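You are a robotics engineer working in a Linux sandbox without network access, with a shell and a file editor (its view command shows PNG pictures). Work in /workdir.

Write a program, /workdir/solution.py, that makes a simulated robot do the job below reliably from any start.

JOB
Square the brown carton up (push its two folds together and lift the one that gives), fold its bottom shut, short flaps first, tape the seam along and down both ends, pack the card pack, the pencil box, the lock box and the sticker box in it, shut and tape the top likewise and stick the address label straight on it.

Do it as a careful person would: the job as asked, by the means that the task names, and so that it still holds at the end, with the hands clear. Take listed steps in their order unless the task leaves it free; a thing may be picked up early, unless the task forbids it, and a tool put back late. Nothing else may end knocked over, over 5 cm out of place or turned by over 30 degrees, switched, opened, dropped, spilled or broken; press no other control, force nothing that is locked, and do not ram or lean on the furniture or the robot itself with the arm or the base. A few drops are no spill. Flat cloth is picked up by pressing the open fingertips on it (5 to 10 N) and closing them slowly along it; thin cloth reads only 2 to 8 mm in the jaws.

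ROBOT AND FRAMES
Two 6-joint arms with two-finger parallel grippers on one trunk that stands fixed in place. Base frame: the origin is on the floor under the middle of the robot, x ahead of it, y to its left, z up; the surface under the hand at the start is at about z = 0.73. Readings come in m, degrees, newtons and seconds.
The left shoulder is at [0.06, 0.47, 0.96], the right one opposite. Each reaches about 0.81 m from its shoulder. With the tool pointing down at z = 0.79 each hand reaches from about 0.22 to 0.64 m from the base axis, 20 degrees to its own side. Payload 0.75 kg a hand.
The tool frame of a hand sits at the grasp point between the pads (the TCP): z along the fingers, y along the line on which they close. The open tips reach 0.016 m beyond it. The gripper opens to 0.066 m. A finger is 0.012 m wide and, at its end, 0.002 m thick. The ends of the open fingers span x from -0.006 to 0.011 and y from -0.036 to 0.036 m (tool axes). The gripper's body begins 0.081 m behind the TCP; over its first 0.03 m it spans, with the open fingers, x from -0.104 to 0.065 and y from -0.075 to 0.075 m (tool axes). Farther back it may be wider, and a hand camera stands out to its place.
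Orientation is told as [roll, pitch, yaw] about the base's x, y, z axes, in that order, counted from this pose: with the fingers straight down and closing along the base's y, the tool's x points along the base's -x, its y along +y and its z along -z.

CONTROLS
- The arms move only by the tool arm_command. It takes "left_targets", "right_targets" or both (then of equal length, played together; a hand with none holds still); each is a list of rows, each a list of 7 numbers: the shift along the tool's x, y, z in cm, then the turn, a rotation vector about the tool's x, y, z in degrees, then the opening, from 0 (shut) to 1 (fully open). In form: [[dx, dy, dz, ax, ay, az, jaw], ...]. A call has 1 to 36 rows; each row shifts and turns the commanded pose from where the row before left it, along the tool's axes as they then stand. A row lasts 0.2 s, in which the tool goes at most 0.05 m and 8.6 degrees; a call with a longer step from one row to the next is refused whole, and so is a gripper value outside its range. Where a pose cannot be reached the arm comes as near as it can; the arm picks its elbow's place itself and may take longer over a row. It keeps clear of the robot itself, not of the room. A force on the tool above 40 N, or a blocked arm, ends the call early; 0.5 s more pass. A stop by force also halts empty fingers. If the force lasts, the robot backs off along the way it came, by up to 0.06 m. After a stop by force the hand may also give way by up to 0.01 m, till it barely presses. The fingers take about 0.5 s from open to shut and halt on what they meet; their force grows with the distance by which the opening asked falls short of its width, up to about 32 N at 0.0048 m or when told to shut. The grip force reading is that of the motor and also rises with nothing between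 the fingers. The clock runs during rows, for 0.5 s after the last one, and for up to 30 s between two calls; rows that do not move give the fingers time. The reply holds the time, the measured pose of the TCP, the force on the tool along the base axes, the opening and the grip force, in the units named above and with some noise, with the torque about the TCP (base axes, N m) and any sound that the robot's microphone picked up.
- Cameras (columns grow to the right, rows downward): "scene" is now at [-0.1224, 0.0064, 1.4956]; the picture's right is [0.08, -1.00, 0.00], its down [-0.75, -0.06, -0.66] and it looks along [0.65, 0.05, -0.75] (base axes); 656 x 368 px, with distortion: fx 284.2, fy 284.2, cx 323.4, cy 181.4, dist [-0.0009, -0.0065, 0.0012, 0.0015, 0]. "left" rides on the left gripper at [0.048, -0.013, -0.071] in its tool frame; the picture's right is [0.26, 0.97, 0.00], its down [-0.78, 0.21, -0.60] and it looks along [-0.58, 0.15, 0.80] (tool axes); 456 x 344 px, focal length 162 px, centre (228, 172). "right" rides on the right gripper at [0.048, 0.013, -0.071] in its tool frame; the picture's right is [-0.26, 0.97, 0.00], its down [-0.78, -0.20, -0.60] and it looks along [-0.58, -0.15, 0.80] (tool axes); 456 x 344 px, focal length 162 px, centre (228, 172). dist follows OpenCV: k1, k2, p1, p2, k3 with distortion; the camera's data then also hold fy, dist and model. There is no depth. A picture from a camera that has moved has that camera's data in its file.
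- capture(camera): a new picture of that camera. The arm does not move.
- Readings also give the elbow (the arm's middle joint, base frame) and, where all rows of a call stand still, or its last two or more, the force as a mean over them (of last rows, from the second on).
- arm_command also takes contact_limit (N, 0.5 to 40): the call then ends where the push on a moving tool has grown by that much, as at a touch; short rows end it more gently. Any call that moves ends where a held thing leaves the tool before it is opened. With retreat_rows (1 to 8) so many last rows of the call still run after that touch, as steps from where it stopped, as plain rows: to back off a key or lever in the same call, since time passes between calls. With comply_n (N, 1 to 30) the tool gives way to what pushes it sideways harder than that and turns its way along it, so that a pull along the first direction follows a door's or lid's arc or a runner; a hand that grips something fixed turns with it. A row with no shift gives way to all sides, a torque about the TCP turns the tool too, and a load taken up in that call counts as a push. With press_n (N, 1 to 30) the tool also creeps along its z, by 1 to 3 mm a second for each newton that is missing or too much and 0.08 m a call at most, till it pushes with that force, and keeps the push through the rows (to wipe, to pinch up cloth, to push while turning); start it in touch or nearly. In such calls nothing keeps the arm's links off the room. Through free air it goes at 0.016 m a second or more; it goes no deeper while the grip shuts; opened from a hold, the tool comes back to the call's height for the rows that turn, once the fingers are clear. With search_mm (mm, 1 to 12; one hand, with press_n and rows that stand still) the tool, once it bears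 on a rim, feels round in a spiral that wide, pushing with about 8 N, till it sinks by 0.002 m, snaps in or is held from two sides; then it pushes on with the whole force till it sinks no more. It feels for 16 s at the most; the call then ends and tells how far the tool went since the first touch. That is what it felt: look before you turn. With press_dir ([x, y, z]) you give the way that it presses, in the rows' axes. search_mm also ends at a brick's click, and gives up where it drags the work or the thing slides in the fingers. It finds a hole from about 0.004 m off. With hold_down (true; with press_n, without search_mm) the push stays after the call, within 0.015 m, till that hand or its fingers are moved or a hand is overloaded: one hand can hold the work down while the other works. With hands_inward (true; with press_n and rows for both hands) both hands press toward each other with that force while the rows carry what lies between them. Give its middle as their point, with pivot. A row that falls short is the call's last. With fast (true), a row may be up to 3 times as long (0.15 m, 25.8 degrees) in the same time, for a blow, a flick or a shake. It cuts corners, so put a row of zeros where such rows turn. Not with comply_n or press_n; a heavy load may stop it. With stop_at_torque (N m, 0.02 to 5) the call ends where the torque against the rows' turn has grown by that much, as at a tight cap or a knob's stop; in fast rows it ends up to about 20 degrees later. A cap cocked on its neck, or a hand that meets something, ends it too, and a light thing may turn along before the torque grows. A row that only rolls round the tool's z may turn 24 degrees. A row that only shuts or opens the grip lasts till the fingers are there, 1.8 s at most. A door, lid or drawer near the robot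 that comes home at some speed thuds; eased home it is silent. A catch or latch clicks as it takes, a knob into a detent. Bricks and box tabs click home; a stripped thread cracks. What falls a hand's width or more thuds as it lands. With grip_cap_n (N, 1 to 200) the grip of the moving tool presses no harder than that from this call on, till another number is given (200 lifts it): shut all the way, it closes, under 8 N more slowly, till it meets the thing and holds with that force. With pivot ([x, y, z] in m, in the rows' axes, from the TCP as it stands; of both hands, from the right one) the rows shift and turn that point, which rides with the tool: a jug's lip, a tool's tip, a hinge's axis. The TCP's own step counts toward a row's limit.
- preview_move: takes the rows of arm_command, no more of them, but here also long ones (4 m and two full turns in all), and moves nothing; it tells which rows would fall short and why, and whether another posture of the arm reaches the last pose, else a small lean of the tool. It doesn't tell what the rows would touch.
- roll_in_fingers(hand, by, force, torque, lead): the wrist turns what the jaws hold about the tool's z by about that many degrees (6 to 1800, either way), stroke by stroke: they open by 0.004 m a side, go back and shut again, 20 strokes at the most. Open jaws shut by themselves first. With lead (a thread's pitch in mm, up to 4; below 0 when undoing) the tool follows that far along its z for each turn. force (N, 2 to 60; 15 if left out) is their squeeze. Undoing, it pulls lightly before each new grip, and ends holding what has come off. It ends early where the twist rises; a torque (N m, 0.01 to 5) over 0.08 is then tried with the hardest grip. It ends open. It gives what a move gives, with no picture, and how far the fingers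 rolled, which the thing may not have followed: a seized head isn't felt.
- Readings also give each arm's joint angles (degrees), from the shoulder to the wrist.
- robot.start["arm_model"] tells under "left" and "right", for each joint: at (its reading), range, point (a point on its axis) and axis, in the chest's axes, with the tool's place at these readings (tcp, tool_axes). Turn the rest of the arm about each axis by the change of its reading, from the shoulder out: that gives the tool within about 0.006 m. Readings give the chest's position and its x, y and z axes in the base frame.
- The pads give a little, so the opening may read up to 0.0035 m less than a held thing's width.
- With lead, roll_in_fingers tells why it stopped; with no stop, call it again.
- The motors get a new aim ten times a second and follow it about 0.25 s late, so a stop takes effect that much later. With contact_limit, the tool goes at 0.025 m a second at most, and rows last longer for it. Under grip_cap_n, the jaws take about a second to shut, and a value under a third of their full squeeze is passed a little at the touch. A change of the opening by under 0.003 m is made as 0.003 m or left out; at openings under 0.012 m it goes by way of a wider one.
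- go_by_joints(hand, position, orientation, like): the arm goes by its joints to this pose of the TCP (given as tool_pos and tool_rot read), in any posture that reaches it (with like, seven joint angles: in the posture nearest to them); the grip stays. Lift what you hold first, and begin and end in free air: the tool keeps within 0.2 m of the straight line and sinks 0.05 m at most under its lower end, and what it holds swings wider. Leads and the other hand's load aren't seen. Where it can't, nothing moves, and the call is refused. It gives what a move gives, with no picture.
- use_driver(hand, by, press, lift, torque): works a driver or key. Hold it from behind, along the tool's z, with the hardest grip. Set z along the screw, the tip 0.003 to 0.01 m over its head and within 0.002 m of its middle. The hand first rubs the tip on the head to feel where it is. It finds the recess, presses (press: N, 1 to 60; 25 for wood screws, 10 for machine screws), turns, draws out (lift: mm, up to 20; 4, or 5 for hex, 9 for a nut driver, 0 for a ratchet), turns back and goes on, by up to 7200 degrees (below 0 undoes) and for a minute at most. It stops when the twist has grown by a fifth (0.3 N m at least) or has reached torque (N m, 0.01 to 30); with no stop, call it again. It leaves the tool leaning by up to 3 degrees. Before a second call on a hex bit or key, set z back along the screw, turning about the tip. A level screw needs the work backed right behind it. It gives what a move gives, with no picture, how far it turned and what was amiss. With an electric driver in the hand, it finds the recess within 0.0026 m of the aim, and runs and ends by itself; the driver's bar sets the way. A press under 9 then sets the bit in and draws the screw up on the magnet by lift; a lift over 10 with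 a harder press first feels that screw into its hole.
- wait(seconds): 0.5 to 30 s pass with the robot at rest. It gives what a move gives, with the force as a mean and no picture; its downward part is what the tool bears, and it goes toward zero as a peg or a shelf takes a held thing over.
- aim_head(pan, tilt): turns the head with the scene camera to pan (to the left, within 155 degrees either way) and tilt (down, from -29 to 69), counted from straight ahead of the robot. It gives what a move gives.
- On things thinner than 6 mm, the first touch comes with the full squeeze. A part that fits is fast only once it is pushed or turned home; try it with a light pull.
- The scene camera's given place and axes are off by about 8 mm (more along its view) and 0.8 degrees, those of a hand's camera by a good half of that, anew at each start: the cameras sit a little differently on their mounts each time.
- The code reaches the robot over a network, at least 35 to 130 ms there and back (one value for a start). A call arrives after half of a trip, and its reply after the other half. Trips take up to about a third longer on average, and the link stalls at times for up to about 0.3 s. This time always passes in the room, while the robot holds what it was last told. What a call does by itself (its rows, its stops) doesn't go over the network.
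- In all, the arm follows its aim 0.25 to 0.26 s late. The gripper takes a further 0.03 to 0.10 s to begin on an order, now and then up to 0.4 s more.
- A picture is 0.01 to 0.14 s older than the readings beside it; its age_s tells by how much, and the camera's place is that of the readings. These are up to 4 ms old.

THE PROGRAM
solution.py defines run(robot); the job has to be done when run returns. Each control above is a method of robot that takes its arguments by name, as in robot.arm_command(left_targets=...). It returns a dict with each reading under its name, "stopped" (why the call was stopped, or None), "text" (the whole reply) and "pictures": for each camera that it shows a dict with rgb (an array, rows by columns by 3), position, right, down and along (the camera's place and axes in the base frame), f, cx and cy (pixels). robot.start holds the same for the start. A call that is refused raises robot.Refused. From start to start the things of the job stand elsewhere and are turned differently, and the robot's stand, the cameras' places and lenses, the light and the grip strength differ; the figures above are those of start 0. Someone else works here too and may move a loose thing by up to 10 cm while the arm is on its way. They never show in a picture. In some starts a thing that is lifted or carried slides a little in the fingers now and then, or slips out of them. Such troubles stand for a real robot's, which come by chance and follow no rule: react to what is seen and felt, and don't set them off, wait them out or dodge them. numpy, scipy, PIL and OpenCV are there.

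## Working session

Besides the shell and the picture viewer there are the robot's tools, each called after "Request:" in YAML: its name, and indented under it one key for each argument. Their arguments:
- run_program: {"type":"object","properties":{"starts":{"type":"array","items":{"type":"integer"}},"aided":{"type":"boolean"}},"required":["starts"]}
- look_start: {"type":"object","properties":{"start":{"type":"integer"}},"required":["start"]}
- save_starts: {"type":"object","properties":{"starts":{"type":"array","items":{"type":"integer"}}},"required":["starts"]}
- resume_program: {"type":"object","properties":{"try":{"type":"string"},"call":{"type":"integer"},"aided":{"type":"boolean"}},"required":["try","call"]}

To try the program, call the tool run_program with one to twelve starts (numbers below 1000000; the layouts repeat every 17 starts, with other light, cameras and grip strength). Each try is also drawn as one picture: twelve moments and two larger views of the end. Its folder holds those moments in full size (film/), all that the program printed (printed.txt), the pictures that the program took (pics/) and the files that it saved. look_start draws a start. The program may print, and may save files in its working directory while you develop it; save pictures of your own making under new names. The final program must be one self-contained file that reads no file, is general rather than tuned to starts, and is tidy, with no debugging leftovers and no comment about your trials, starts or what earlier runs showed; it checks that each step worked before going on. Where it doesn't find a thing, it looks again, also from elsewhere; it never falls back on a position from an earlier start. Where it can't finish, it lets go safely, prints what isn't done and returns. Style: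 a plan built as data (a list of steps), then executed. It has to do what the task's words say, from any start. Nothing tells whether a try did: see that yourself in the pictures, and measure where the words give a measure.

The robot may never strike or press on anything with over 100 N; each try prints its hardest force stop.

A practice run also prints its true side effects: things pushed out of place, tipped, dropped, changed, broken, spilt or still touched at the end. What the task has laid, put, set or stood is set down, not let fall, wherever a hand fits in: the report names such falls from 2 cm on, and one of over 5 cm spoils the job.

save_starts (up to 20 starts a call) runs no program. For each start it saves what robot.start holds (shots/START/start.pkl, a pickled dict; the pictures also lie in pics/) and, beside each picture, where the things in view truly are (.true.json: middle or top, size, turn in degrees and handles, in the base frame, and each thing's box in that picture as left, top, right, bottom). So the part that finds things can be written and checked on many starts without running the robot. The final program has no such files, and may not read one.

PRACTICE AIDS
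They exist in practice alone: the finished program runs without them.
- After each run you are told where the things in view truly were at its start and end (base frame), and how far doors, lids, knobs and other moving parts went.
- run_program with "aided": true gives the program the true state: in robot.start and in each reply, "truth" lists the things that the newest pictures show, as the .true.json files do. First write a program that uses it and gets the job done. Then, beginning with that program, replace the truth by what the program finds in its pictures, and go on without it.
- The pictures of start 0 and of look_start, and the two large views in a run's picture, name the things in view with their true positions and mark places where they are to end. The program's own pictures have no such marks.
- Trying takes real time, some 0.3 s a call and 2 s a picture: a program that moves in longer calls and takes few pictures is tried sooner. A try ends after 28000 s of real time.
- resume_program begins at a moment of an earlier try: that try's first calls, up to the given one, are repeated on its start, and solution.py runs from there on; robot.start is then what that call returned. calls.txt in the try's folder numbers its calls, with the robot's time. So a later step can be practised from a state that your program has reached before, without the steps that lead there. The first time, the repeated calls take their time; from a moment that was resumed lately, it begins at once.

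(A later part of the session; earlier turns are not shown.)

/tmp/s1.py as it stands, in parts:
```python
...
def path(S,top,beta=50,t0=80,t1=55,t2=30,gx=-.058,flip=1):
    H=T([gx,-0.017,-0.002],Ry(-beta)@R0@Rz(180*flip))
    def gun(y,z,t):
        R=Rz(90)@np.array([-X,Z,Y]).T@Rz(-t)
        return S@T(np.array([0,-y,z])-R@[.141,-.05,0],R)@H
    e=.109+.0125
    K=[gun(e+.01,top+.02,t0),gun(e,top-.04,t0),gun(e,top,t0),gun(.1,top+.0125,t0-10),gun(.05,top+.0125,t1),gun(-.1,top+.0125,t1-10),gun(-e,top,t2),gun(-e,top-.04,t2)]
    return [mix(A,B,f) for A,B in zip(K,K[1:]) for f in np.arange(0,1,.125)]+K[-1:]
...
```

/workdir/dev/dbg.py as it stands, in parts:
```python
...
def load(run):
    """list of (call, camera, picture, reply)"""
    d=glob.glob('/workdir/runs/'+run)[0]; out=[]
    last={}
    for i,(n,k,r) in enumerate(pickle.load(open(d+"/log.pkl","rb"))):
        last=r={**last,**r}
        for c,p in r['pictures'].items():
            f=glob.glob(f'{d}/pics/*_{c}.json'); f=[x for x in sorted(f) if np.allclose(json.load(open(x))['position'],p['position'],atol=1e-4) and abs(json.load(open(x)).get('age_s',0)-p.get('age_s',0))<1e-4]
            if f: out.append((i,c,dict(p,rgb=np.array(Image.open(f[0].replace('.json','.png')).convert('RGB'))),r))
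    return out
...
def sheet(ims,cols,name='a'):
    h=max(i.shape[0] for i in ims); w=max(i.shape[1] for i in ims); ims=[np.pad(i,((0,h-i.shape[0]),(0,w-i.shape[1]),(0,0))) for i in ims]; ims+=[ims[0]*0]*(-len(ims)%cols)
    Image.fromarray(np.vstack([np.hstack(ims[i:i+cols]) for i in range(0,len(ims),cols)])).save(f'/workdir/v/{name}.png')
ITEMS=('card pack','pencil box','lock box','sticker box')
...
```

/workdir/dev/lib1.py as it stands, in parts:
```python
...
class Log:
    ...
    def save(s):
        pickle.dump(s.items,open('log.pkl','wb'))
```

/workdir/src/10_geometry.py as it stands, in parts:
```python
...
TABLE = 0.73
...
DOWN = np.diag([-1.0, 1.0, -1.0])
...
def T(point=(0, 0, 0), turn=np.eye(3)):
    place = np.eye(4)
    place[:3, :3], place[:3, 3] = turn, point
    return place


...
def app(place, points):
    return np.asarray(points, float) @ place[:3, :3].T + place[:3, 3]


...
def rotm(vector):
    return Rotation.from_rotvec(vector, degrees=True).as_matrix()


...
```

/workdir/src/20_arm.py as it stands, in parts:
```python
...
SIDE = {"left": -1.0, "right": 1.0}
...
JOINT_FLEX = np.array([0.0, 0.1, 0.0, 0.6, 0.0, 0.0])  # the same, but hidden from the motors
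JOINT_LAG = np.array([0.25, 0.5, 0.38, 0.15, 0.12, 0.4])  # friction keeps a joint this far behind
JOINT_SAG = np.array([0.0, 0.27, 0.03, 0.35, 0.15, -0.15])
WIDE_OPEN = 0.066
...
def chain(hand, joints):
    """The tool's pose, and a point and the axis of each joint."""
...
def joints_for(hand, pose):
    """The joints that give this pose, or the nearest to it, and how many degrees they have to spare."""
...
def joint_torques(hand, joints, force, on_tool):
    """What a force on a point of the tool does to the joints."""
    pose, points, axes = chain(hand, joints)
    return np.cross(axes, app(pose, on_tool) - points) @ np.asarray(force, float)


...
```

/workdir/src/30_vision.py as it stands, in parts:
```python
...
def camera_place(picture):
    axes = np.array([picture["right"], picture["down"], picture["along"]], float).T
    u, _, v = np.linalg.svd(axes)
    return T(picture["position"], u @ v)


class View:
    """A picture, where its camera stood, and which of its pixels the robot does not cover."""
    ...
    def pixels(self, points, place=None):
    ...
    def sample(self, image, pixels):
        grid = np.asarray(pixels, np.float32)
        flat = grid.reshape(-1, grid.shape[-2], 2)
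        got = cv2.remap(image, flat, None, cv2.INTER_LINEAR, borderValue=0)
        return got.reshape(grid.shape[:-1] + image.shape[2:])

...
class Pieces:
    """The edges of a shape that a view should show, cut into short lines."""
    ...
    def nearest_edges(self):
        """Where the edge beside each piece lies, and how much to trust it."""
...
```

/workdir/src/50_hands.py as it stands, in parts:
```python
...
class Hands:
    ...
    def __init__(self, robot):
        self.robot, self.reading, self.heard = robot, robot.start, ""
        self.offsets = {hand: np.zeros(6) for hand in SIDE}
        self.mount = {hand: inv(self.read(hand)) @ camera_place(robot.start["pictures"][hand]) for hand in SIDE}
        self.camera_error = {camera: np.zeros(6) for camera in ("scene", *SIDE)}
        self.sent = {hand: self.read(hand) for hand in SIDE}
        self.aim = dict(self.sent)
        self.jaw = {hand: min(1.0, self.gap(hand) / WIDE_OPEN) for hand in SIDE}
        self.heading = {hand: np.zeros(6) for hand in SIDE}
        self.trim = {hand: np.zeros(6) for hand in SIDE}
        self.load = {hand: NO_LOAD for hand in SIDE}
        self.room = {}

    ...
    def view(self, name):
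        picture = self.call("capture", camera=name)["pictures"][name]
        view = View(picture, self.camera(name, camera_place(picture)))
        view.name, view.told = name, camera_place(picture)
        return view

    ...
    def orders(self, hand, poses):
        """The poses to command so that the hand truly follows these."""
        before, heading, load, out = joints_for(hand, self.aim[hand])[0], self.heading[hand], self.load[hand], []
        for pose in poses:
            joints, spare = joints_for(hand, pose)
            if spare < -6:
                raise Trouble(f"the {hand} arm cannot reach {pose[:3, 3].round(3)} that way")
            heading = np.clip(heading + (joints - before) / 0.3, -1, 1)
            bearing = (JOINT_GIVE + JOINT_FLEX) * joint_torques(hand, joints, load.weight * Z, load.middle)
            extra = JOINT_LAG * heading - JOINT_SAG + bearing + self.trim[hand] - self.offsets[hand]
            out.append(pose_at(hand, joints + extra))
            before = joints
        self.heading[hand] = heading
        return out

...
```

Request:
run_program:
  starts: [30,31,32]
  aided: true

```text
start 30: the program ran to its end; ended at 58 s after 32 calls; force stops 0; side effects: none; picture: runs/073_start30/film.png
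truly, at the start (base frame, m): brown carton middle [0.345, -0.176, 0.732], turned -77.0 degrees; card pack middle [0.321, 0.011, 0.742], turned -82.0 degrees; brown carton inside top [0.306, -0.185, 0.808], turned -77.0 degrees; pencil box middle [0.429, 0.049, 0.739], turned 82.0 degrees; lock box middle [0.369, 0.176, 0.746], turned -16.0 degrees; sticker box middle [0.507, 0.195, 0.744], turned -141.0 degrees; address label middle [0.527, 0.012, 0.806], turned -66.0 degrees; brown carton back wall middle [0.378, -0.322, 0.741], turned to 178.0 degrees (shut 90.0, open 0.0); brown carton back top flap middle [0.46, -0.303, 0.741], turned to 0.0 degrees (shut 90.0, open 0.0); brown carton back bottom flap middle [0.296, -0.341, 0.741], turned to 0.0 degrees (shut 90.0, open 0.0); brown carton front top flap middle [0.426, -0.157, 0.732], turned to 0.0 degrees (shut 90.0, open 0.0); brown carton left wall middle [0.338, -0.147, 0.738], turned to 2.0 degrees (shut 90.0, open 0.0); brown carton left top flap middle [0.416, -0.129, 0.738], turned to 0.0 degrees (shut 90.0, open 0.0); brown carton front bottom flap middle [0.263, -0.195, 0.732], turned to 0.0 degrees (shut 90.0, open 0.0); brown carton left bottom flap middle [0.26, -0.164, 0.738], turned to 0.0 degrees (shut 90.0, open 0.0); red tape gun middle [0.474, -0.565, 0.759], turned 24.0 degrees
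truly, at the end (base frame, m): brown carton middle [0.345, -0.176, 0.732], turned -77.0 degrees; card pack middle [0.321, 0.011, 0.742], turned -82.0 degrees; brown carton inside top [0.306, -0.185, 0.808], turned -77.0 degrees; pencil box middle [0.429, 0.049, 0.739], turned 82.0 degrees; lock box middle [0.369, 0.176, 0.746], turned -16.0 degrees; sticker box middle [0.507, 0.195, 0.744], turned -141.0 degrees; address label middle [0.527, 0.012, 0.806], turned -66.0 degrees; brown carton right wall middle [0.385, -0.352, 0.734], turned to 2.0 degrees (shut 90.0, open 0.0); brown carton back bottom flap middle [0.296, -0.341, 0.741], turned to 0.0 degrees (shut 90.0, open 0.0); brown carton back wall middle [0.378, -0.322, 0.741], turned to 178.0 degrees (shut 90.0, open 0.0); red tape gun middle [0.474, -0.565, 0.759], turned 24.0 degrees; brown carton back top flap middle [0.46, -0.303, 0.741], turned to 0.0 degrees (shut 90.0, open 0.0); brown carton front bottom flap middle [0.263, -0.195, 0.732], turned to 0.0 degrees (shut 90.0, open 0.0); brown carton left bottom flap middle [0.26, -0.164, 0.738], turned to 0.0 degrees (shut 90.0, open 0.0); brown carton left wall middle [0.338, -0.147, 0.738], turned to 2.0 degrees (shut 90.0, open 0.0); brown carton front top flap middle [0.426, -0.157, 0.732], turned to 0.0 degrees (shut 90.0, open 0.0)
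truly, parts that move: brown carton back wall turns from 90 (shut) to 0 (open) degrees: 178 at the start, 178 to 178 on the way, 178 at the end; brown carton back top flap turns from 90 (shut) to 0 (open) degrees: 0 at the start, 0 to 0 on the way, 0 at the end; brown carton back bottom flap turns from 90 (shut) to 0 (open) degrees: 0 at the start, 0 to 0 on the way, 0 at the end; brown carton front top flap turns from 90 (shut) to 0 (open) degrees: 0 at the start, 0 to 0 on the way, 0 at the end; brown carton left wall turns from 90 (shut) to 0 (open) degrees: 2 at the start, 2 to 2 on the way, 2 at the end; brown carton left top flap turns from 90 (shut) to 0 (open) degrees: 0 at the start, 0 to 0 on the way, 0 at the end; brown carton front bottom flap turns from 90 (shut) to 0 (open) degrees: 0 at the start, 0 to 0 on the way, 0 at the end; brown carton left bottom flap turns from 90 (shut) to 0 (open) degrees: 0 at the start, 0 to 0 on the way, 0 at the end

start 31: the program ran to its end; ended at 57 s after 32 calls; force stops 0; side effects: none; picture: runs/073_start31/film.png
truly, at the start (base frame, m): brown carton middle [0.487, -0.075, 0.732], turned -90.0 degrees; card pack middle [0.382, 0.125, 0.742], turned -87.0 degrees; brown carton inside top [0.447, -0.075, 0.808], turned -90.0 degrees; pencil box middle [0.55, 0.074, 0.739], turned -6.0 degrees; lock box middle [0.482, 0.229, 0.746], turned 33.0 degrees; sticker box middle [0.477, 0.318, 0.744], turned -27.0 degrees; address label middle [0.63, 0.16, 0.806], turned -90.0 degrees; brown carton left bottom flap middle [0.407, -0.045, 0.738], turned to 0.0 degrees (shut 90.0, open 0.0); brown carton front bottom flap middle [0.403, -0.075, 0.732], turned to 0.0 degrees (shut 90.0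, open 0.0); brown carton back bottom flap middle [0.403, -0.225, 0.741], turned to 0.0 degrees (shut 90.0, open 0.0); brown carton left wall middle [0.487, -0.045, 0.738], turned to 2.0 degrees (shut 90.0, open 0.0); label feeder middle [0.683, 0.16, 0.767], turned -90.0 degrees; brown carton back wall middle [0.487, -0.225, 0.741], turned to 178.0 degrees (shut 90.0, open 0.0); brown carton left top flap middle [0.567, -0.045, 0.738], turned to 0.0 degrees (shut 90.0, open 0.0); brown carton front top flap middle [0.571, -0.075, 0.732], turned to 0.0 degrees (shut 90.0, open 0.0)
truly, at the end (base frame, m): card pack middle [0.382, 0.125, 0.742], turned -87.0 degrees; brown carton inside top [0.447, -0.075, 0.808], turned -90.0 degrees; pencil box middle [0.55, 0.074, 0.739], turned -6.0 degrees; lock box middle [0.482, 0.229, 0.746], turned 33.0 degrees; sticker box middle [0.477, 0.318, 0.744], turned -27.0 degrees; address label middle [0.63, 0.16, 0.806], turned -90.0 degrees; red tape gun middle [0.506, -0.476, 0.759], turned 10.0 degrees; brown carton right bottom flap middle [0.407, -0.255, 0.734], turned to -0.0 degrees (shut 90.0, open 0.0); brown carton back bottom flap middle [0.403, -0.225, 0.741], turned to 0.0 degrees (shut 90.0, open 0.0); brown carton right wall middle [0.487, -0.255, 0.734], turned to 2.0 degrees (shut 90.0, open 0.0); brown carton back wall middle [0.487, -0.225, 0.741], turned to 178.0 degrees (shut 90.0, open 0.0); brown carton back top flap middle [0.571, -0.225, 0.741], turned to 0.0 degrees (shut 90.0, open 0.0); brown carton front bottom flap middle [0.403, -0.075, 0.732], turned to 0.0 degrees (shut 90.0, open 0.0)
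truly, parts that move: brown carton left bottom flap turns from 90 (shut) to 0 (open) degrees: 0 at the start, 0 to 0 on the way, 0 at the end; brown carton front bottom flap turns from 90 (shut) to 0 (open) degrees: 0 at the start, 0 to 0 on the way, 0 at the end; brown carton back bottom flap turns from 90 (shut) to 0 (open) degrees: 0 at the start, 0 to 0 on the way, 0 at the end; brown carton left wall turns from 90 (shut) to 0 (open) degrees: 2 at the start, 2 to 2 on the way, 2 at the end; brown carton back wall turns from 90 (shut) to 0 (open) degrees: 178 at the start, 178 to 178 on the way, 178 at the end; brown carton left top flap turns from 90 (shut) to 0 (open) degrees: 0 at the start, 0 to 0 on the way, 0 at the end; brown carton front top flap turns from 90 (shut) to 0 (open) degrees: 0 at the start, 0 to 0 on the way, 0 at the end; brown carton back top flap turns from 90 (shut) to 0 (open) degrees: 0 at the start, 0 to 0 on the way, 0 at the end

start 32: the program ran to its end; ended at 57 s after 32 calls; force stops 0; side effects: none; picture: runs/073_start32/film.png
truly, at the start (base frame, m): card pack middle [0.281, -0.081, 0.742], turned -132.0 degrees; brown carton inside top [0.404, -0.254, 0.808], turned -99.0 degrees; pencil box middle [0.401, 0.05, 0.739], turned -128.0 degrees; lock box middle [0.466, -0.069, 0.746], turned -179.0 degrees; sticker box middle [0.407, 0.171, 0.744], turned 117.0 degrees; address label middle [0.53, 0.01, 0.806], turned -90.0 degrees; brown carton back wall middle [0.419, -0.408, 0.741], turned to 178.0 degrees (shut 90.0, open 0.0); brown carton back top flap middle [0.501, -0.421, 0.741], turned to 0.0 degrees (shut 90.0, open 0.0); brown carton back bottom flap middle [0.336, -0.395, 0.741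], turned to 0.0 degrees (shut 90.0, open 0.0); label feeder middle [0.583, 0.01, 0.767], turned -90.0 degrees; brown carton front top flap middle [0.525, -0.273, 0.732], turned to 0.0 degrees (shut 90.0, open 0.0); brown carton left wall middle [0.448, -0.23, 0.738], turned to 2.0 degrees (shut 90.0, open 0.0); brown carton front bottom flap middle [0.36, -0.247, 0.732], turned to 0.0 degrees (shut 90.0, open 0.0); red tape gun middle [0.406, -0.626, 0.759], turned 10.0 degrees; brown carton left top flap middle [0.526, -0.243, 0.738], turned to 0.0 degrees (shut 90.0, open 0.0); brown carton left bottom flap middle [0.369, -0.218, 0.738], turned to 0.0 degrees (shut 90.0, open 0.0)
truly, at the end (base frame, m): brown carton middle [0.443, -0.26, 0.732], turned -99.0 degrees; card pack middle [0.281, -0.081, 0.742], turned -132.0 degrees; brown carton inside top [0.404, -0.254, 0.808], turned -99.0 degrees; pencil box middle [0.401, 0.05, 0.739], turned -128.0 degrees; lock box middle [0.466, -0.069, 0.746], turned -179.0 degrees; sticker box middle [0.407, 0.171, 0.744], turned 117.0 degrees; address label middle [0.53, 0.01, 0.806], turned -90.0 degrees; brown carton back bottom flap middle [0.336, -0.395, 0.741], turned to 0.0 degrees (shut 90.0, open 0.0); brown carton back wall middle [0.419, -0.408, 0.741], turned to 178.0 degrees (shut 90.0, open 0.0); brown carton back top flap middle [0.501, -0.421, 0.741], turned to 0.0 degrees (shut 90.0, open 0.0); red tape gun middle [0.406, -0.626, 0.759], turned 10.0 degrees; brown carton front bottom flap middle [0.36, -0.247, 0.732], turned to 0.0 degrees (shut 90.0, open 0.0); brown carton left bottom flap middle [0.369, -0.218, 0.738], turned to 0.0 degrees (shut 90.0, open 0.0); brown carton left wall middle [0.448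, -0.23, 0.738], turned to 2.0 degrees (shut 90.0, open 0.0); brown carton front top flap middle [0.525, -0.273, 0.732], turned to 0.0 degrees (shut 90.0, open 0.0); brown carton left top flap middle [0.526, -0.243, 0.738], turned to 0.0 degrees (shut 90.0, open 0.0)
truly, parts that move: brown carton back wall turns from 90 (shut) to 0 (open) degrees: 178 at the start, 178 to 178 on the way, 178 at the end; brown carton back top flap turns from 90 (shut) to 0 (open) degrees: 0 at the start, 0 to 0 on the way, 0 at the end; brown carton back bottom flap turns from 90 (shut) to 0 (open) degrees: 0 at the start, 0 to 0 on the way, 0 at the end; brown carton front top flap turns from 90 (shut) to 0 (open) degrees: 0 at the start, 0 to 0 on the way, 0 at the end; brown carton left wall turns from 90 (shut) to 0 (open) degrees: 2 at the start, 2 to 2 on the way, 2 at the end; brown carton front bottom flap turns from 90 (shut) to 0 (open) degrees: 0 at the start, 0 to 0 on the way, 0 at the end; brown carton left top flap turns from 90 (shut) to 0 (open) degrees: 0 at the start, 0 to 0 on the way, 0 at the end; brown carton left bottom flap turns from 90 (shut) to 0 (open) degrees: 0 at the start, 0 to 0 on the way, 0 at the end
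```

```bash
cd /workdir && python3 dev/layouts.py | cut -c1-220; ls runs/073_start30
```

```text
0 feeder ([0.481, 0.194], -79.0) leaflet ([0.728, -0.15], -93.0) gun None carton [0.407, 0.0] -134.0
1 feeder None leaflet None gun None carton [0.45, -0.191] -76.0
2 feeder ([0.598, 0.048], -96.0) leaflet None gun None carton [0.292, -0.221] -84.0
3 feeder ([0.56, 0.107], -72.0) leaflet ([0.695, -0.272], -94.0) gun None carton [0.321, -0.129] -107.0
4 feeder ([0.583, 0.11], -90.0) leaflet None gun None carton [0.347, -0.125] -90.0
5 feeder ([0.633, 0.06], -90.0) leaflet None gun None carton [0.397, -0.175] -90.0
6 feeder ([0.647, 0.138], -60.0) leaflet ([0.744, -0.262], -97.0) gun None carton [0.474, -0.18] -103.0
7 feeder None leaflet None gun ([0.456, -0.626], 10.0) carton [0.397, -0.225] -90.0
8 feeder ([0.683, 0.11], -90.0) leaflet None gun None carton [0.447, -0.125] -90.0
9 feeder ([0.578, 0.081], -101.0) leaflet None gun None carton [0.373, -0.123] -111.0
10 feeder ([0.585, 0.154], -81.0) leaflet None gun None carton [0.278, -0.132] -70.0
11 feeder ([0.604, 0.193], -93.0) leaflet None gun None carton [0.286, -0.066] -88.0
12 feeder ([0.583, 0.16], -90.0) leaflet None gun None carton [0.347, -0.075] -90.0
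13 feeder ([0.576, 0.034], -66.0) leaflet None gun ([0.474, -0.565], 24.0) carton [0.306, -0.185] -77.0
14 feeder None leaflet None gun None carton [0.447, -0.075] -90.0
15 feeder ([0.583, 0.01], -90.0) leaflet None gun ([0.406, -0.626], 10.0) carton [0.404, -0.254] -99.0
16 feeder ([0.598, 0.093], -104.0) leaflet None gun None carton [0.376, -0.096] -102.0
calls.txt
film
film.png
log.pkl
log.txt
marks.pkl
pics
printed.txt
solution.py
```

View /workdir/v/a.png

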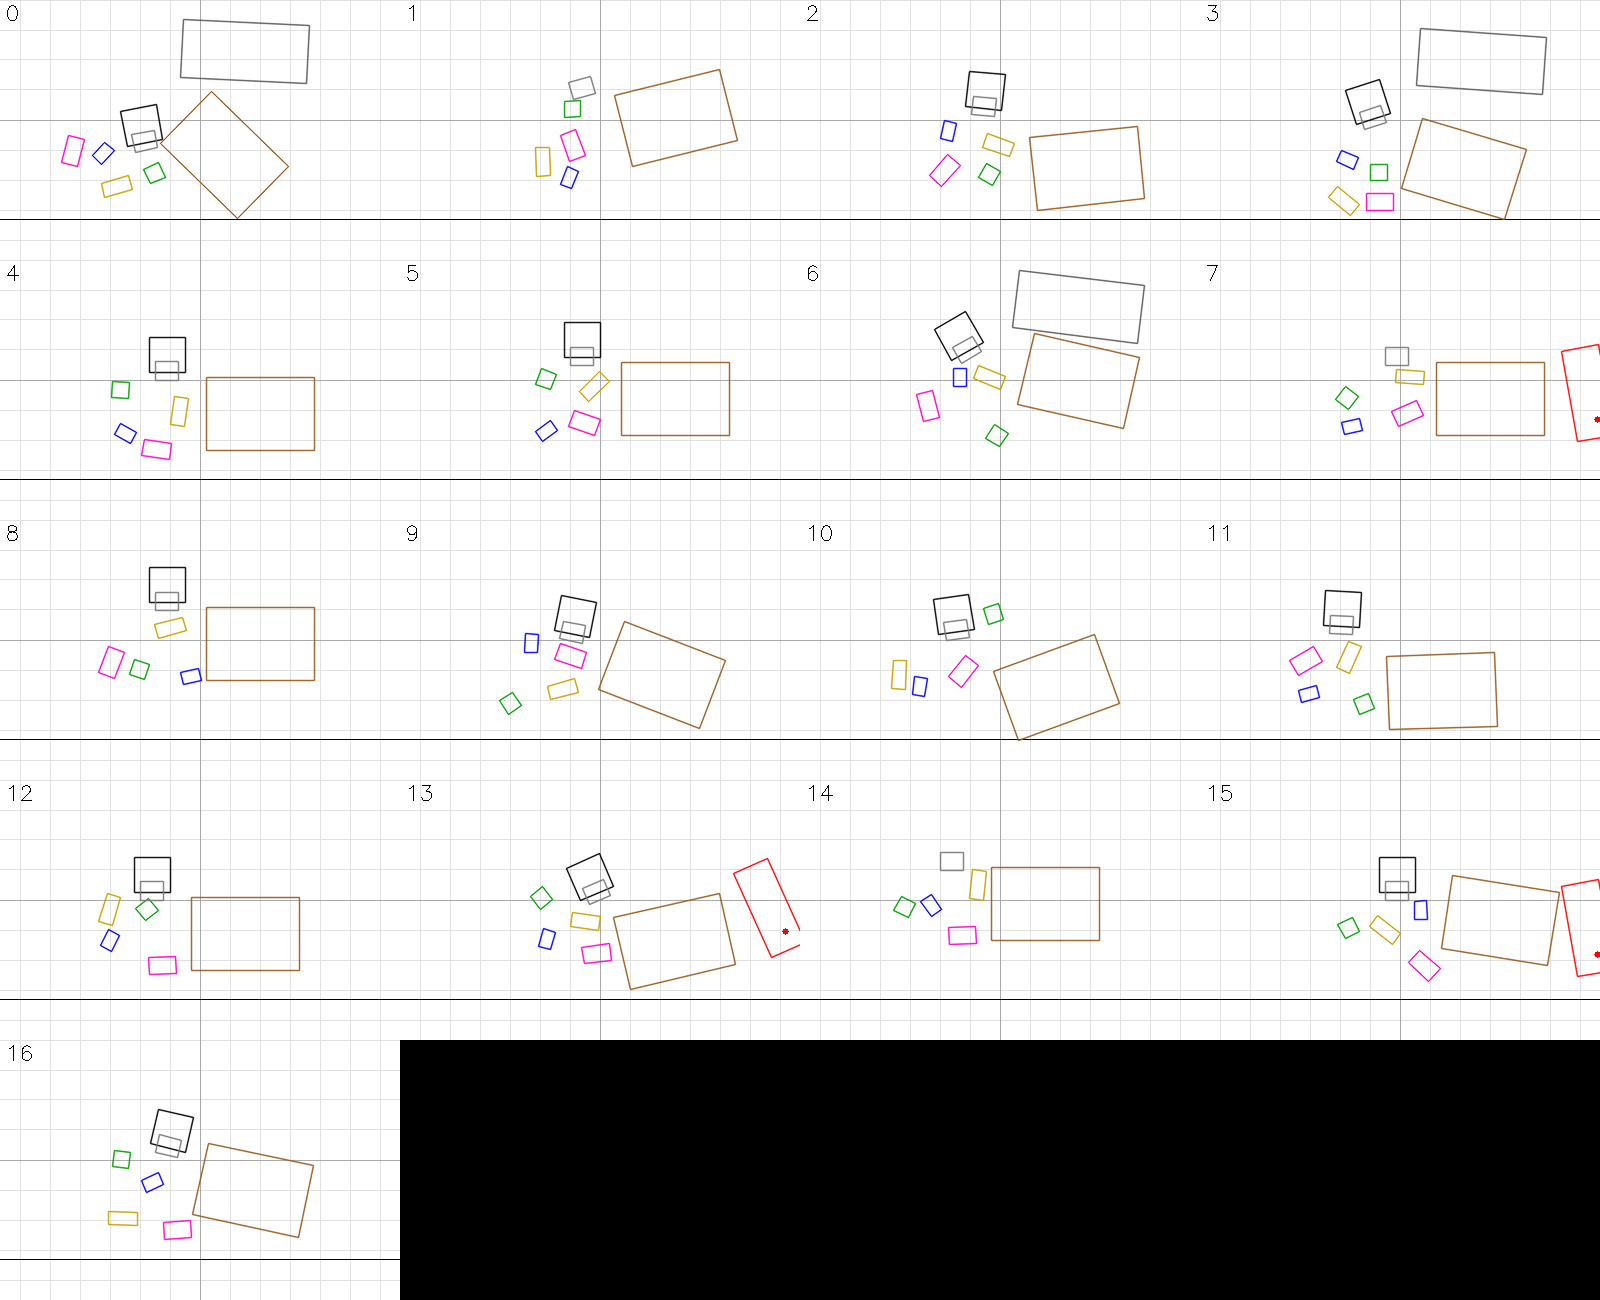

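View /workdir/runs/073_start32/film.png

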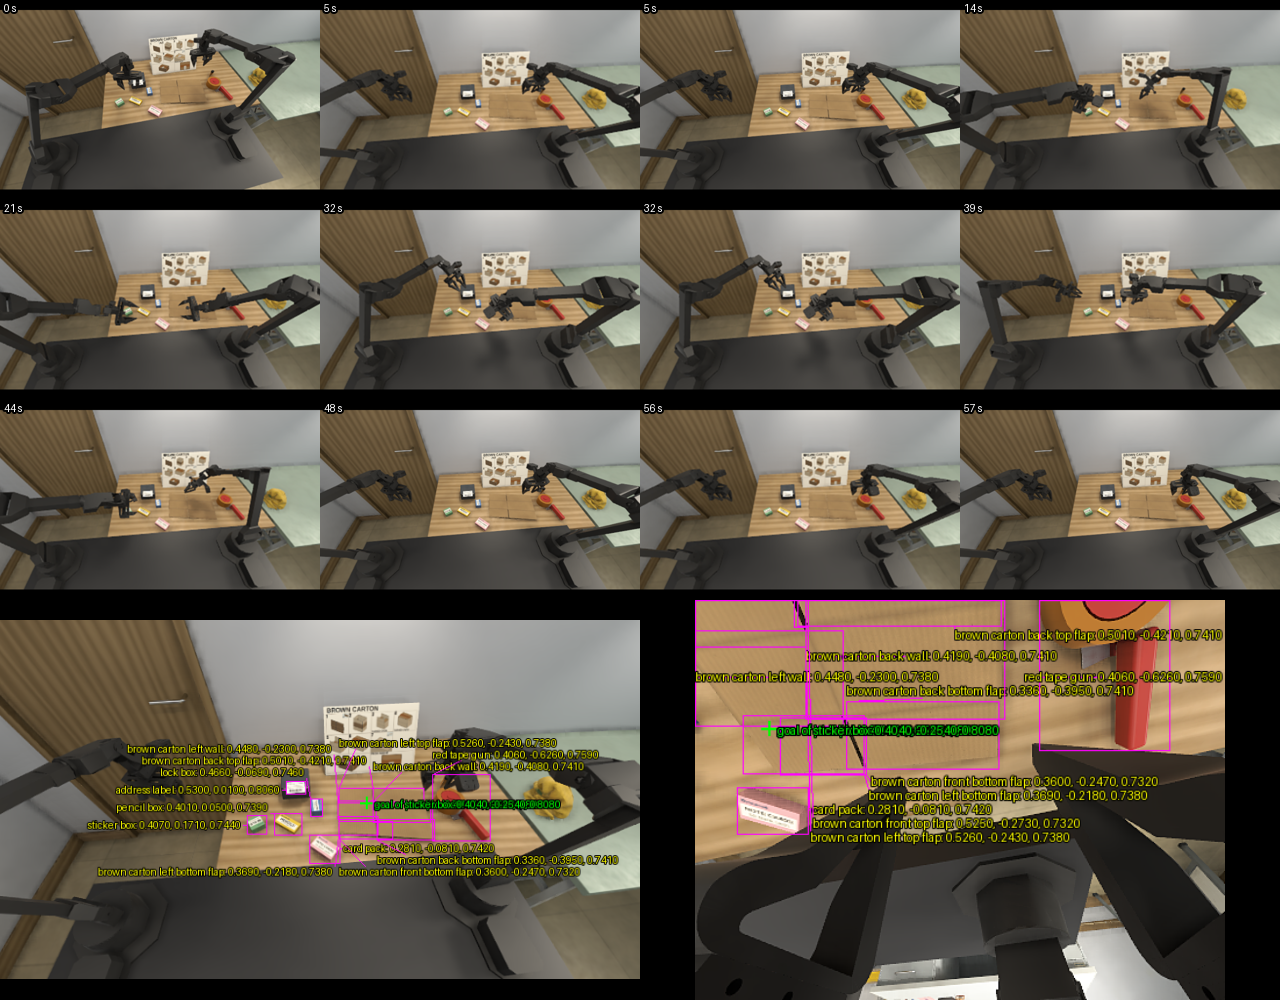

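```bash
cd /workdir && cat > dev/src.py <<'E'
import glob as _g
for _f in sorted(_g.glob('/workdir/src/*.py')): exec(compile(open(_f).read(),_f,'exec'))
import pickle,json,glob,os,sys,time
np.set_printoptions(precision=3,suppress=True,linewidth=190)
def read(r,h): return T(r[h+'_tool_pos'],Rotation.from_euler('xyz',r[h+'_tool_rot'],degrees=True).as_matrix()@DOWN)
E
cat > dev/an_sag.py <<'E'
exec(open('/workdir/dev/src.py').read())
A=[]
for d in sorted(glob.glob('runs/07[23]_*')):
    L=pickle.load(open(d+'/log.pkl','rb')); sent={}; head={h:np.zeros(6) for h in SIDE}
    for i,(n,k,r) in enumerate(L):
        if n=='go_by_joints':
            sent[k['hand']]=T(k['position'],Rotation.from_euler('xyz',k['orientation'],degrees=True).as_matrix()@DOWN)
            if d.endswith('17'): print('anchor',k['hand'],(read(r,k['hand'])-sent[k['hand']])[:3,3]*1000)
        if n=='arm_command':
            for h in SIDE:
                if h+'_targets' not in k: continue
                q=joints_for(h,sent[h])[0]
                for row in k[h+'_targets']:
                    sent[h]=sent[h]@T(np.array(row[:3])/100,rotm(row[3:6])); q2=joints_for(h,sent[h])[0]
                    head[h]=np.clip(head[h]+(q2-q)/.3,-1,1); q=q2
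                if any('out of reach' in x for x in r): continue
                qm=joints_for(h,read(r,h))[0]; qj=np.delete(r[h+'_joint angles'],2)
                A.append((d[-2:],h,i,q,qm-q,head[h].copy(),qj-qm))
for a in A:
    if a[0] in('17',): print(a[1][0],a[2],a[3].round(0),a[4].round(2),a[5].round(1),a[6].round(1))
pickle.dump(A,open('/tmp/A.pkl','wb'))
import collections
G=collections.defaultdict(list)
for a in A: G[a[1],a[2]].append(a[4])
print('spread over starts',np.mean([np.std(v,0) for v in G.values() if len(v)>5],0))
E
python3 dev/an_sag.py
```

```text
anchor left [-0.4  0.1 -3.5]
anchor right [ 0.  -0.7 -4.4]
l 4 [ 15. -16. 120.  10.  65.  -0.] [ 0.34  1.43 -0.08 -0.24  0.11  0.24] [-1. -1.  1.  1. -1. -1.] [ 0.   0.1 -0.2  0.   0.2 -0.1]
r 4 [ 15. -16. 120.  10.  65.  -0.] [ 0.38  1.19  0.08 -0.21 -0.17  0.62] [-1. -1.  1.  1. -1. -1.] [-0.   0.1 -0.1  0.   0.1 -0.1]
l 6 [  24.   35.   78.   44.   73. -144.] [-0.28  0.28  1.28 -0.48 -0.36  0.65] [ 1.  1. -1.  1.  1. -1.] [ 0.   0.1 -0.1 -0.  -0.  -0.1]
r 6 [  35.   44.   52.   12.   91. -117.] [-0.18  0.28  1.51 -0.11 -0.36  0.53] [ 1.  1. -1.  1.  1. -1.] [ 0.   0.1 -0.1  0.  -0.  -0.1]
l 9 [ 65.   2. 101. -19.  59. -37.] [-0.15  1.43  0.11  0.29  0.13 -0.53] [ 1. -1.  1. -1. -1.  1.] [-0.   0.1 -0.2 -0.1  0.1 -0. ]
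r 9 [ 16.  24.  99.  45.  69. -58.] [ 0.29  1.65  0.24 -0.53 -0.34 -0.45] [-1. -1.  1.  1. -1.  1.] [-0.   0.1 -0.1 -0.1  0.   0. ]
l 12 [ 53.  -0. 137. 127.  27. -17.] [ 0.2   0.93  0.03 -1.31 -0.11  0.4 ] [-1. -1.  1.  1. -1.  1.] [ 0.   0.1 -0.1  0.2  0.1 -0.2]
r 12 [ 40.  -4. 148. 131.  19. -15.] [-0.34  1.15  0.2   0.6   0.23 -0.5 ] [ 1. -1.  1.  1. -1.  1.] [-0.   0.  -0.   0.2  0.  -0.3]
l 13 [ 51.  -1. 144. 159.  20. -12.] [ 0.3   0.88  0.09 -0.91  0.07  0.29] [-1. -1.  1.  1. -1.  1.] [-0.  -0.  -0.  -0.2 -0.   0.1]
r 13 [ 40.  -4. 148. 131.  19. -15.] [-0.31  1.1   0.25  0.69  0.22 -0.56] [ 1. -1.  1.  1. -1.  1.] [-0.   0.1 -0.1  0.1  0.  -0.2]
l 16 [38. 34. 59. 47. 85.  6.] [-0.62  0.29  1.41  0.07 -0.1  -0.46] [ 1.  1. -1. -1.  1.  1.] [ 0.   0.1 -0.1  0.   0.1 -0. ]
r 16 [ 63.  -2. 117.  -8.  52. -51.] [-0.17  0.32  1.06  0.14 -0.19  0.57] [ 1.  1. -1. -1.  1. -1.] [-0.   0.1 -0.1  0.1  0.1 -0.2]
l 17 [40. 46. 41. 23. 99. 11.] [-0.65  0.02  1.77  0.03 -0.39 -0.52] [ 1.  1. -1. -1.  1.  1.] [-0.   0.2 -0.4 -0.   0.2 -0. ]
r 17 [ 67.  -2. 112. -31.  58. -57.] [-0.38  0.38  1.08  0.32 -0.25  0.26] [ 1.  1. -1. -1.  1. -1.] [ 0.   0.1 -0.1 -0.1 -0.  -0. ]
l 20 [13. 29. 98. 66. 69. 92.] [ 0.04  1.92 -0.12 -0.48  0.17 -0.78] [-1. -1.  1.  1. -1.  1.] [ 0.   0.1 -0.1 -0.   0.1 -0.1]
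r 20 [ 55.   6. 103.  -6.  54.  59.] [ 0.23  0.29  1.03  0.02 -0.01 -0.25] [-1.  1. -1.  1.  1.  1.] [ 0.   0.1 -0.1 -0.   0.   0.1]
l 23 [ 64.   0. 114. -19.  29. 164.] [-0.03  1.06  0.3  -0.    0.57  0.1 ] [ 1. -1.  1. -1. -1.  1.] [-0.   0.1 -0.   0.1 -0.1 -0.1]
r 23 [  6.  30.  94.  53.  77. 105.] [ 0.04  0.41  1.02 -0.37 -0.32 -0.5 ] [-1.  1. -1.  1.  1.  1.] [ 0.   0.1 -0.   0.1 -0.  -0.1]
l 26 [ 15. -16. 120.  10.  65.  -0.] [ 0.37  1.01 -0.03 -0.22 -0.02  0.57] [-1. -1.  1.  1.  1. -1.] [-0.   0.1 -0.   0.   0.  -0. ]
r 26 [ 15. -16. 120.   9.  65.  -0.] [-0.35  0.89  0.47  0.23 -0.24  0.42] [ 1. -1.  1. -1. -1. -1.] [ 0.   0.1 -0.1 -0.   0.1 -0.1]
l 28 [ 15. -16. 119.  10.  65.  -1.] [ 0.36  0.96  1.   -0.05  0.07  0.36] [-1. -1. -1.  1.  1. -1.] [-0.   0.1 -0.2  0.   0.2 -0.1]
r 28 [ 15. -16. 119.  10.  65.  -0.] [-0.24  0.66  1.13 -0.24  0.11  0.23] [ 1.  -1.  -1.   0.9  1.  -1. ] [-0.   0.1 -0.2  0.1  0.1 -0.1]
l 29 [ 15. -16. 119.  10.  65.   0.] [ 0.32  0.95  0.97 -0.02  0.23 -0.09] [-1.  -1.  -1.  -0.5  1.   1. ] [-0.1  0.1 -0.2  0.1 -0.  -0.1]
r 29 [ 15. -16. 119.  10.  65.   1.] [-0.29  0.75  0.98  0.15  0.23 -0.56] [ 1. -1. -1.  1. -1.  1.] [ 0.   0.  -0.2 -0.1  0.1  0.1]
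r 30 [   4.   -7.  119.   -1.   67. -176.] [ 0.35  0.18  0.86 -0.29 -0.06  1.95] [ 1.   1.  -0.7 -1.   1.  -1. ] [-0.   0.1 -0.1 -0.  -0.  -0. ]
spread over starts [0.186 0.168 0.213 0.231 0.184 0.306]
```

```bash
cd /workdir && cat > dev/an_sag2.py <<'E'
exec(open('/workdir/dev/src.py').read())
A=[a for a in pickle.load(open('/tmp/A.pkl','rb')) if abs(a[3][5])<172]
def feats(h,q):
    pose,pts,ax=chain(h,q); mids={'elbow':pts[2],'wrist':pts[3],'hand':app(pose,[0,0,-.1]),'hx':app(pose,[0,0,0])-app(pose,[-1,0,0])}
    t=lambda p:np.cross(ax,p-pts)@(-Z)
    return t(pts[2]),t(pts[3]),t(app(pose,[0,0,-.1])),np.cross(ax,pose[:3,0])@(-Z)
F=np.array([feats(a[1],a[3]) for a in A]); E=np.array([a[4] for a in A]); Hd=np.array([a[5] for a in A]); R=E.copy()
for j in range(6):
    for name,cols in(('const',[]),('hand',[2]),('hand+wrist',[1,2]),('all',[0,1,2,3])):
        M=np.c_[Hd[:,j],np.ones(len(A)),F[:,cols,j]]; c=np.linalg.lstsq(M,E[:,j],rcond=1e-4)[0]; print(j+1,name,c,'rms',(E[:,j]-M@c).std().round(3))
    M=np.c_[Hd[:,j],F[:,2,j]]; c=np.linalg.lstsq(M,E[:,j],rcond=1e-4)[0]; print(j+1,'  hand only',c,'rms',(E[:,j]-M@c).std().round(3)); R[:,j]-=M@c
import collections
G=collections.defaultdict(list)
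for a,r in zip(A,R): G[a[0],a[1]].append((r,a[5]))
for k,v in list(G.items())[:12]:
    r=np.array([x[0] for x in v]); h=np.array([x[1] for x in v]); print(k,'mean',r.mean(0).round(2),'lag',((r*h).sum(0)/(h*h).sum(0)).round(2))
E
python3 dev/an_sag2.py
```

```text
1 const [-0.261 -0.017] rms 0.191
1 hand [-0.261 -0.017  0.   ] rms 0.191
1 hand+wrist [-0.261 -0.017  0.     0.   ] rms 0.191
1 all [-0.261 -0.017  0.     0.     0.     0.   ] rms 0.191
1   hand only [-0.263  0.   ] rms 0.191
2 const [-0.391  0.713] rms 0.298
2 hand [-0.532 -0.198  2.363] rms 0.252
2 hand+wrist [-0.54  -0.117  1.204  1.015] rms 0.25
2 all [-0.529  0.74   2.359  1.845 -2.373  0.024] rms 0.239
2   hand only [-0.5    1.866] rms 0.254
3 const [-0.537  0.607] rms 0.255
3 hand [-0.532  0.355  0.868] rms 0.254
3 hand+wrist [-0.533  0.355 -0.095  0.955] rms 0.254
3 all [-0.531  0.282  0.     0.072  1.086  0.023] rms 0.253
3   hand only [-0.525  2.078] rms 0.256
4 const [-0.203 -0.034] rms 0.456
4 hand [-0.153  0.041  4.892] rms 0.437
4 hand+wrist [-0.153  0.041  0.     4.892] rms 0.437
4 all [-0.162  0.045  0.     0.     4.999 -0.06 ] rms 0.436
4   hand only [-0.146  4.309] rms 0.437
5 const [-0.102 -0.033] rms 0.242
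5 hand [-0.133 -0.016  3.175] rms 0.215
5 hand+wrist [-0.133 -0.016  0.     3.175] rms 0.215
5 all [-0.121  0.078  0.408  0.     4.655  0.018] rms 0.213
5   hand only [-0.133  3.242] rms 0.215
6 const [-0.373  0.045] rms 0.396
6 hand [-0.373  0.045 -0.   ] rms 0.396
6 hand+wrist [-0.373  0.045  0.    -0.   ] rms 0.396
6 all [-0.387  0.044  0.345  0.     0.    -0.16 ] rms 0.391
6   hand only [-0.366  0.   ] rms 0.396
('17', 'left') mean [-0.03 -0.04  0.03 -0.14  0.05  0.14] lag [-0.04 -0.1  -0.08 -0.16 -0.03  0.08]
('17', 'right') mean [-0.02  0.01  0.08  0.19 -0.07 -0.02] lag [-0.    0.03  0.1   0.18  0.02 -0.09]
('18', 'left') mean [-0.12 -0.11  0.07 -0.25 -0.04  0.15] lag [ 0.05 -0.04 -0.1  -0.19 -0.02  0.2 ]
('18', 'right') mean [-0.12  0.04  0.01  0.1  -0.05 -0.11] lag [-0.06  0.05  0.11  0.08  0.03 -0.09]
('19', 'left') mean [-0.03  0.04 -0.15 -0.17  0.12  0.32] lag [ 0.06 -0.06 -0.04 -0.04  0.    0.28]
('19', 'right') mean [ 0.06 -0.05  0.12  0.13 -0.15  0.06] lag [ 0.12  0.02 -0.03  0.17  0.02 -0.09]
('20', 'left') mean [-0.06 -0.1   0.02 -0.06  0.    0.07] lag [ 0.07 -0.03 -0.03 -0.2   0.02  0.14]
('20', 'right') mean [ 0.11  0.    0.    0.13 -0.08  0.05] lag [-0.06  0.02  0.02  0.08  0.05 -0.02]
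('22', 'left') mean [-0.09 -0.19  0.18 -0.04 -0.1   0.02] lag [-0.12  0.04 -0.06 -0.18  0.06  0.02]
('22', 'right') mean [ 0.03  0.05 -0.    0.28 -0.03 -0.11] lag [-0.05 -0.07 -0.12  0.2  -0.07 -0.08]
('23', 'left') mean [ 0.04 -0.09  0.02 -0.09 -0.1   0.23] lag [-0.12  0.03 -0.02 -0.25  0.13  0.07]
('23', 'right') mean [ 0.12  0.03  0.02  0.18 -0.2   0.02] lag [ 0.08  0.11 -0.    0.11  0.06 -0.07]
```

```bash
cd /workdir && python3 - <<'E'
s=open('src/20_arm.py').read()
s=s.replace("JOINT_LAG = np.array([0.25, 0.5, 0.38, 0.15, 0.12, 0.4])","JOINT_LAG = np.array([0.26, 0.5, 0.5, 0.15, 0.13, 0.37])")
s=s.replace("JOINT_SAG = np.array([0.0, 0.27, 0.03, 0.35, 0.15, -0.15])","JOINT_SAG = np.array([0.0, 1.87, 2.08, 4.3, 3.2, 0.0])  # degrees per metre of lever of the hand's own weight")
open('src/20_arm.py','w').write(s)
s=open('src/50_hands.py').read()
s=s.replace("""            extra = JOINT_LAG * heading - JOINT_SAG + bearing + self.trim[hand] - self.offsets[hand]
""","""            bearing += JOINT_SAG * joint_torques(hand, joints, Z, -0.1 * Z)
            extra = JOINT_LAG * heading + bearing + self.trim[hand] - self.offsets[hand]
""")
open('src/50_hands.py','w').write(s)
E
cat >> dev/src.py <<'E'
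from PIL import Image
def load(run):
    """list of (call, camera, picture, reply)"""
    d=glob.glob('/workdir/runs/'+run)[0]; out=[]; last={}; J={}
    for f in sorted(glob.glob(d+'/pics/*.json')): J[f]=json.load(open(f))
    used=set()
    for i,(n,k,r) in enumerate(pickle.load(open(d+"/log.pkl","rb"))):
        last=r={**last,**r}
        for c,p in r['pictures'].items():
            f=[x for x,j in J.items() if x not in used and x.endswith(c+'.json') and np.allclose(j['position'],p['position'],atol=1e-4) and abs(j.get('age_s',0)-p.get('age_s',0))<1e-4]
            if f: used.add(f[0]); out.append((i,c,dict(p,rgb=np.array(Image.open(f[0].replace('.json','.png')).convert('RGB'))),r))
    return out
def draw(view,shape,place=None,s=2,crop=None,mask=False):
    im=view.rgb.copy()
    if mask: im[view.free<.5]=(im[view.free<.5]*.5+[0,0,90]).astype(np.uint8)
    im=cv2.resize(im,None,fx=s,fy=s,interpolation=cv2.INTER_CUBIC); P=Pieces(view,shape,place)
    if len(P.edge):
        P.nearest_edges()
        for e,f,t,h in zip(P.ends,P.found,P.trust,P.hidden[:,4]):
            a,b=((e+.5)*s-.5)*16; a,b=a*.75+b*.25,a*.25+b*.75
            cv2.line(im,tuple(a.astype(int)),tuple(b.astype(int)),(0,120,255) if h else (0,255,0) if t>.4 and abs(f)<1.5 else (255,0,0),1,cv2.LINE_AA,4)
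    if crop: im=im[int(crop[1]*s):int(crop[3]*s),int(crop[0]*s):int(crop[2]*s)]
    return im
def sheet(ims,cols,name='a'):
    h=max(i.shape[0] for i in ims); w=max(i.shape[1] for i in ims); ims=[np.pad(i,((0,h-i.shape[0]),(0,w-i.shape[1]),(0,0))) for i in ims]; ims+=[ims[0]*0]*(-len(ims)%cols)
    Image.fromarray(np.vstack([np.hstack(ims[i:i+cols]) for i in range(0,len(ims),cols)])).save(f'/workdir/v/{name}.png')
SURVEYS={int(d.split('start')[1])%17:os.path.basename(d) for d in sorted(glob.glob('/workdir/runs/071_*'))+sorted(glob.glob('/workdir/runs/07[23]_*'))}
def truth_of(L):
    tr={}
    for i,c,p,r in L:
        for t in r.get('truth',[]): tr[t['name']]=t
    return tr
E
cat > /tmp/a.py <<'E'
exec(open('/workdir/dev/src.py').read())
ims=[]
for n in range(17):
    L=load(SURVEYS[n]); p=[x[2] for x in L if x[1]=='scene'][1]; v=View(p,camera_place(p))
    gx,gy=np.meshgrid(np.arange(.9,.1,-.004),np.arange(.7,-.9,-.004),indexing='ij')
    im=v.sample(v.rgb,v.pixels(np.dstack([gx,gy,gx*0+TABLE]))); im=np.ascontiguousarray(im); cv2.putText(im,str(n),(5,20),0,.7,(255,255,0)); ims.append(im)
sheet(ims,4)
E
python3 /tmp/a.py
```

```text
(no output)
```

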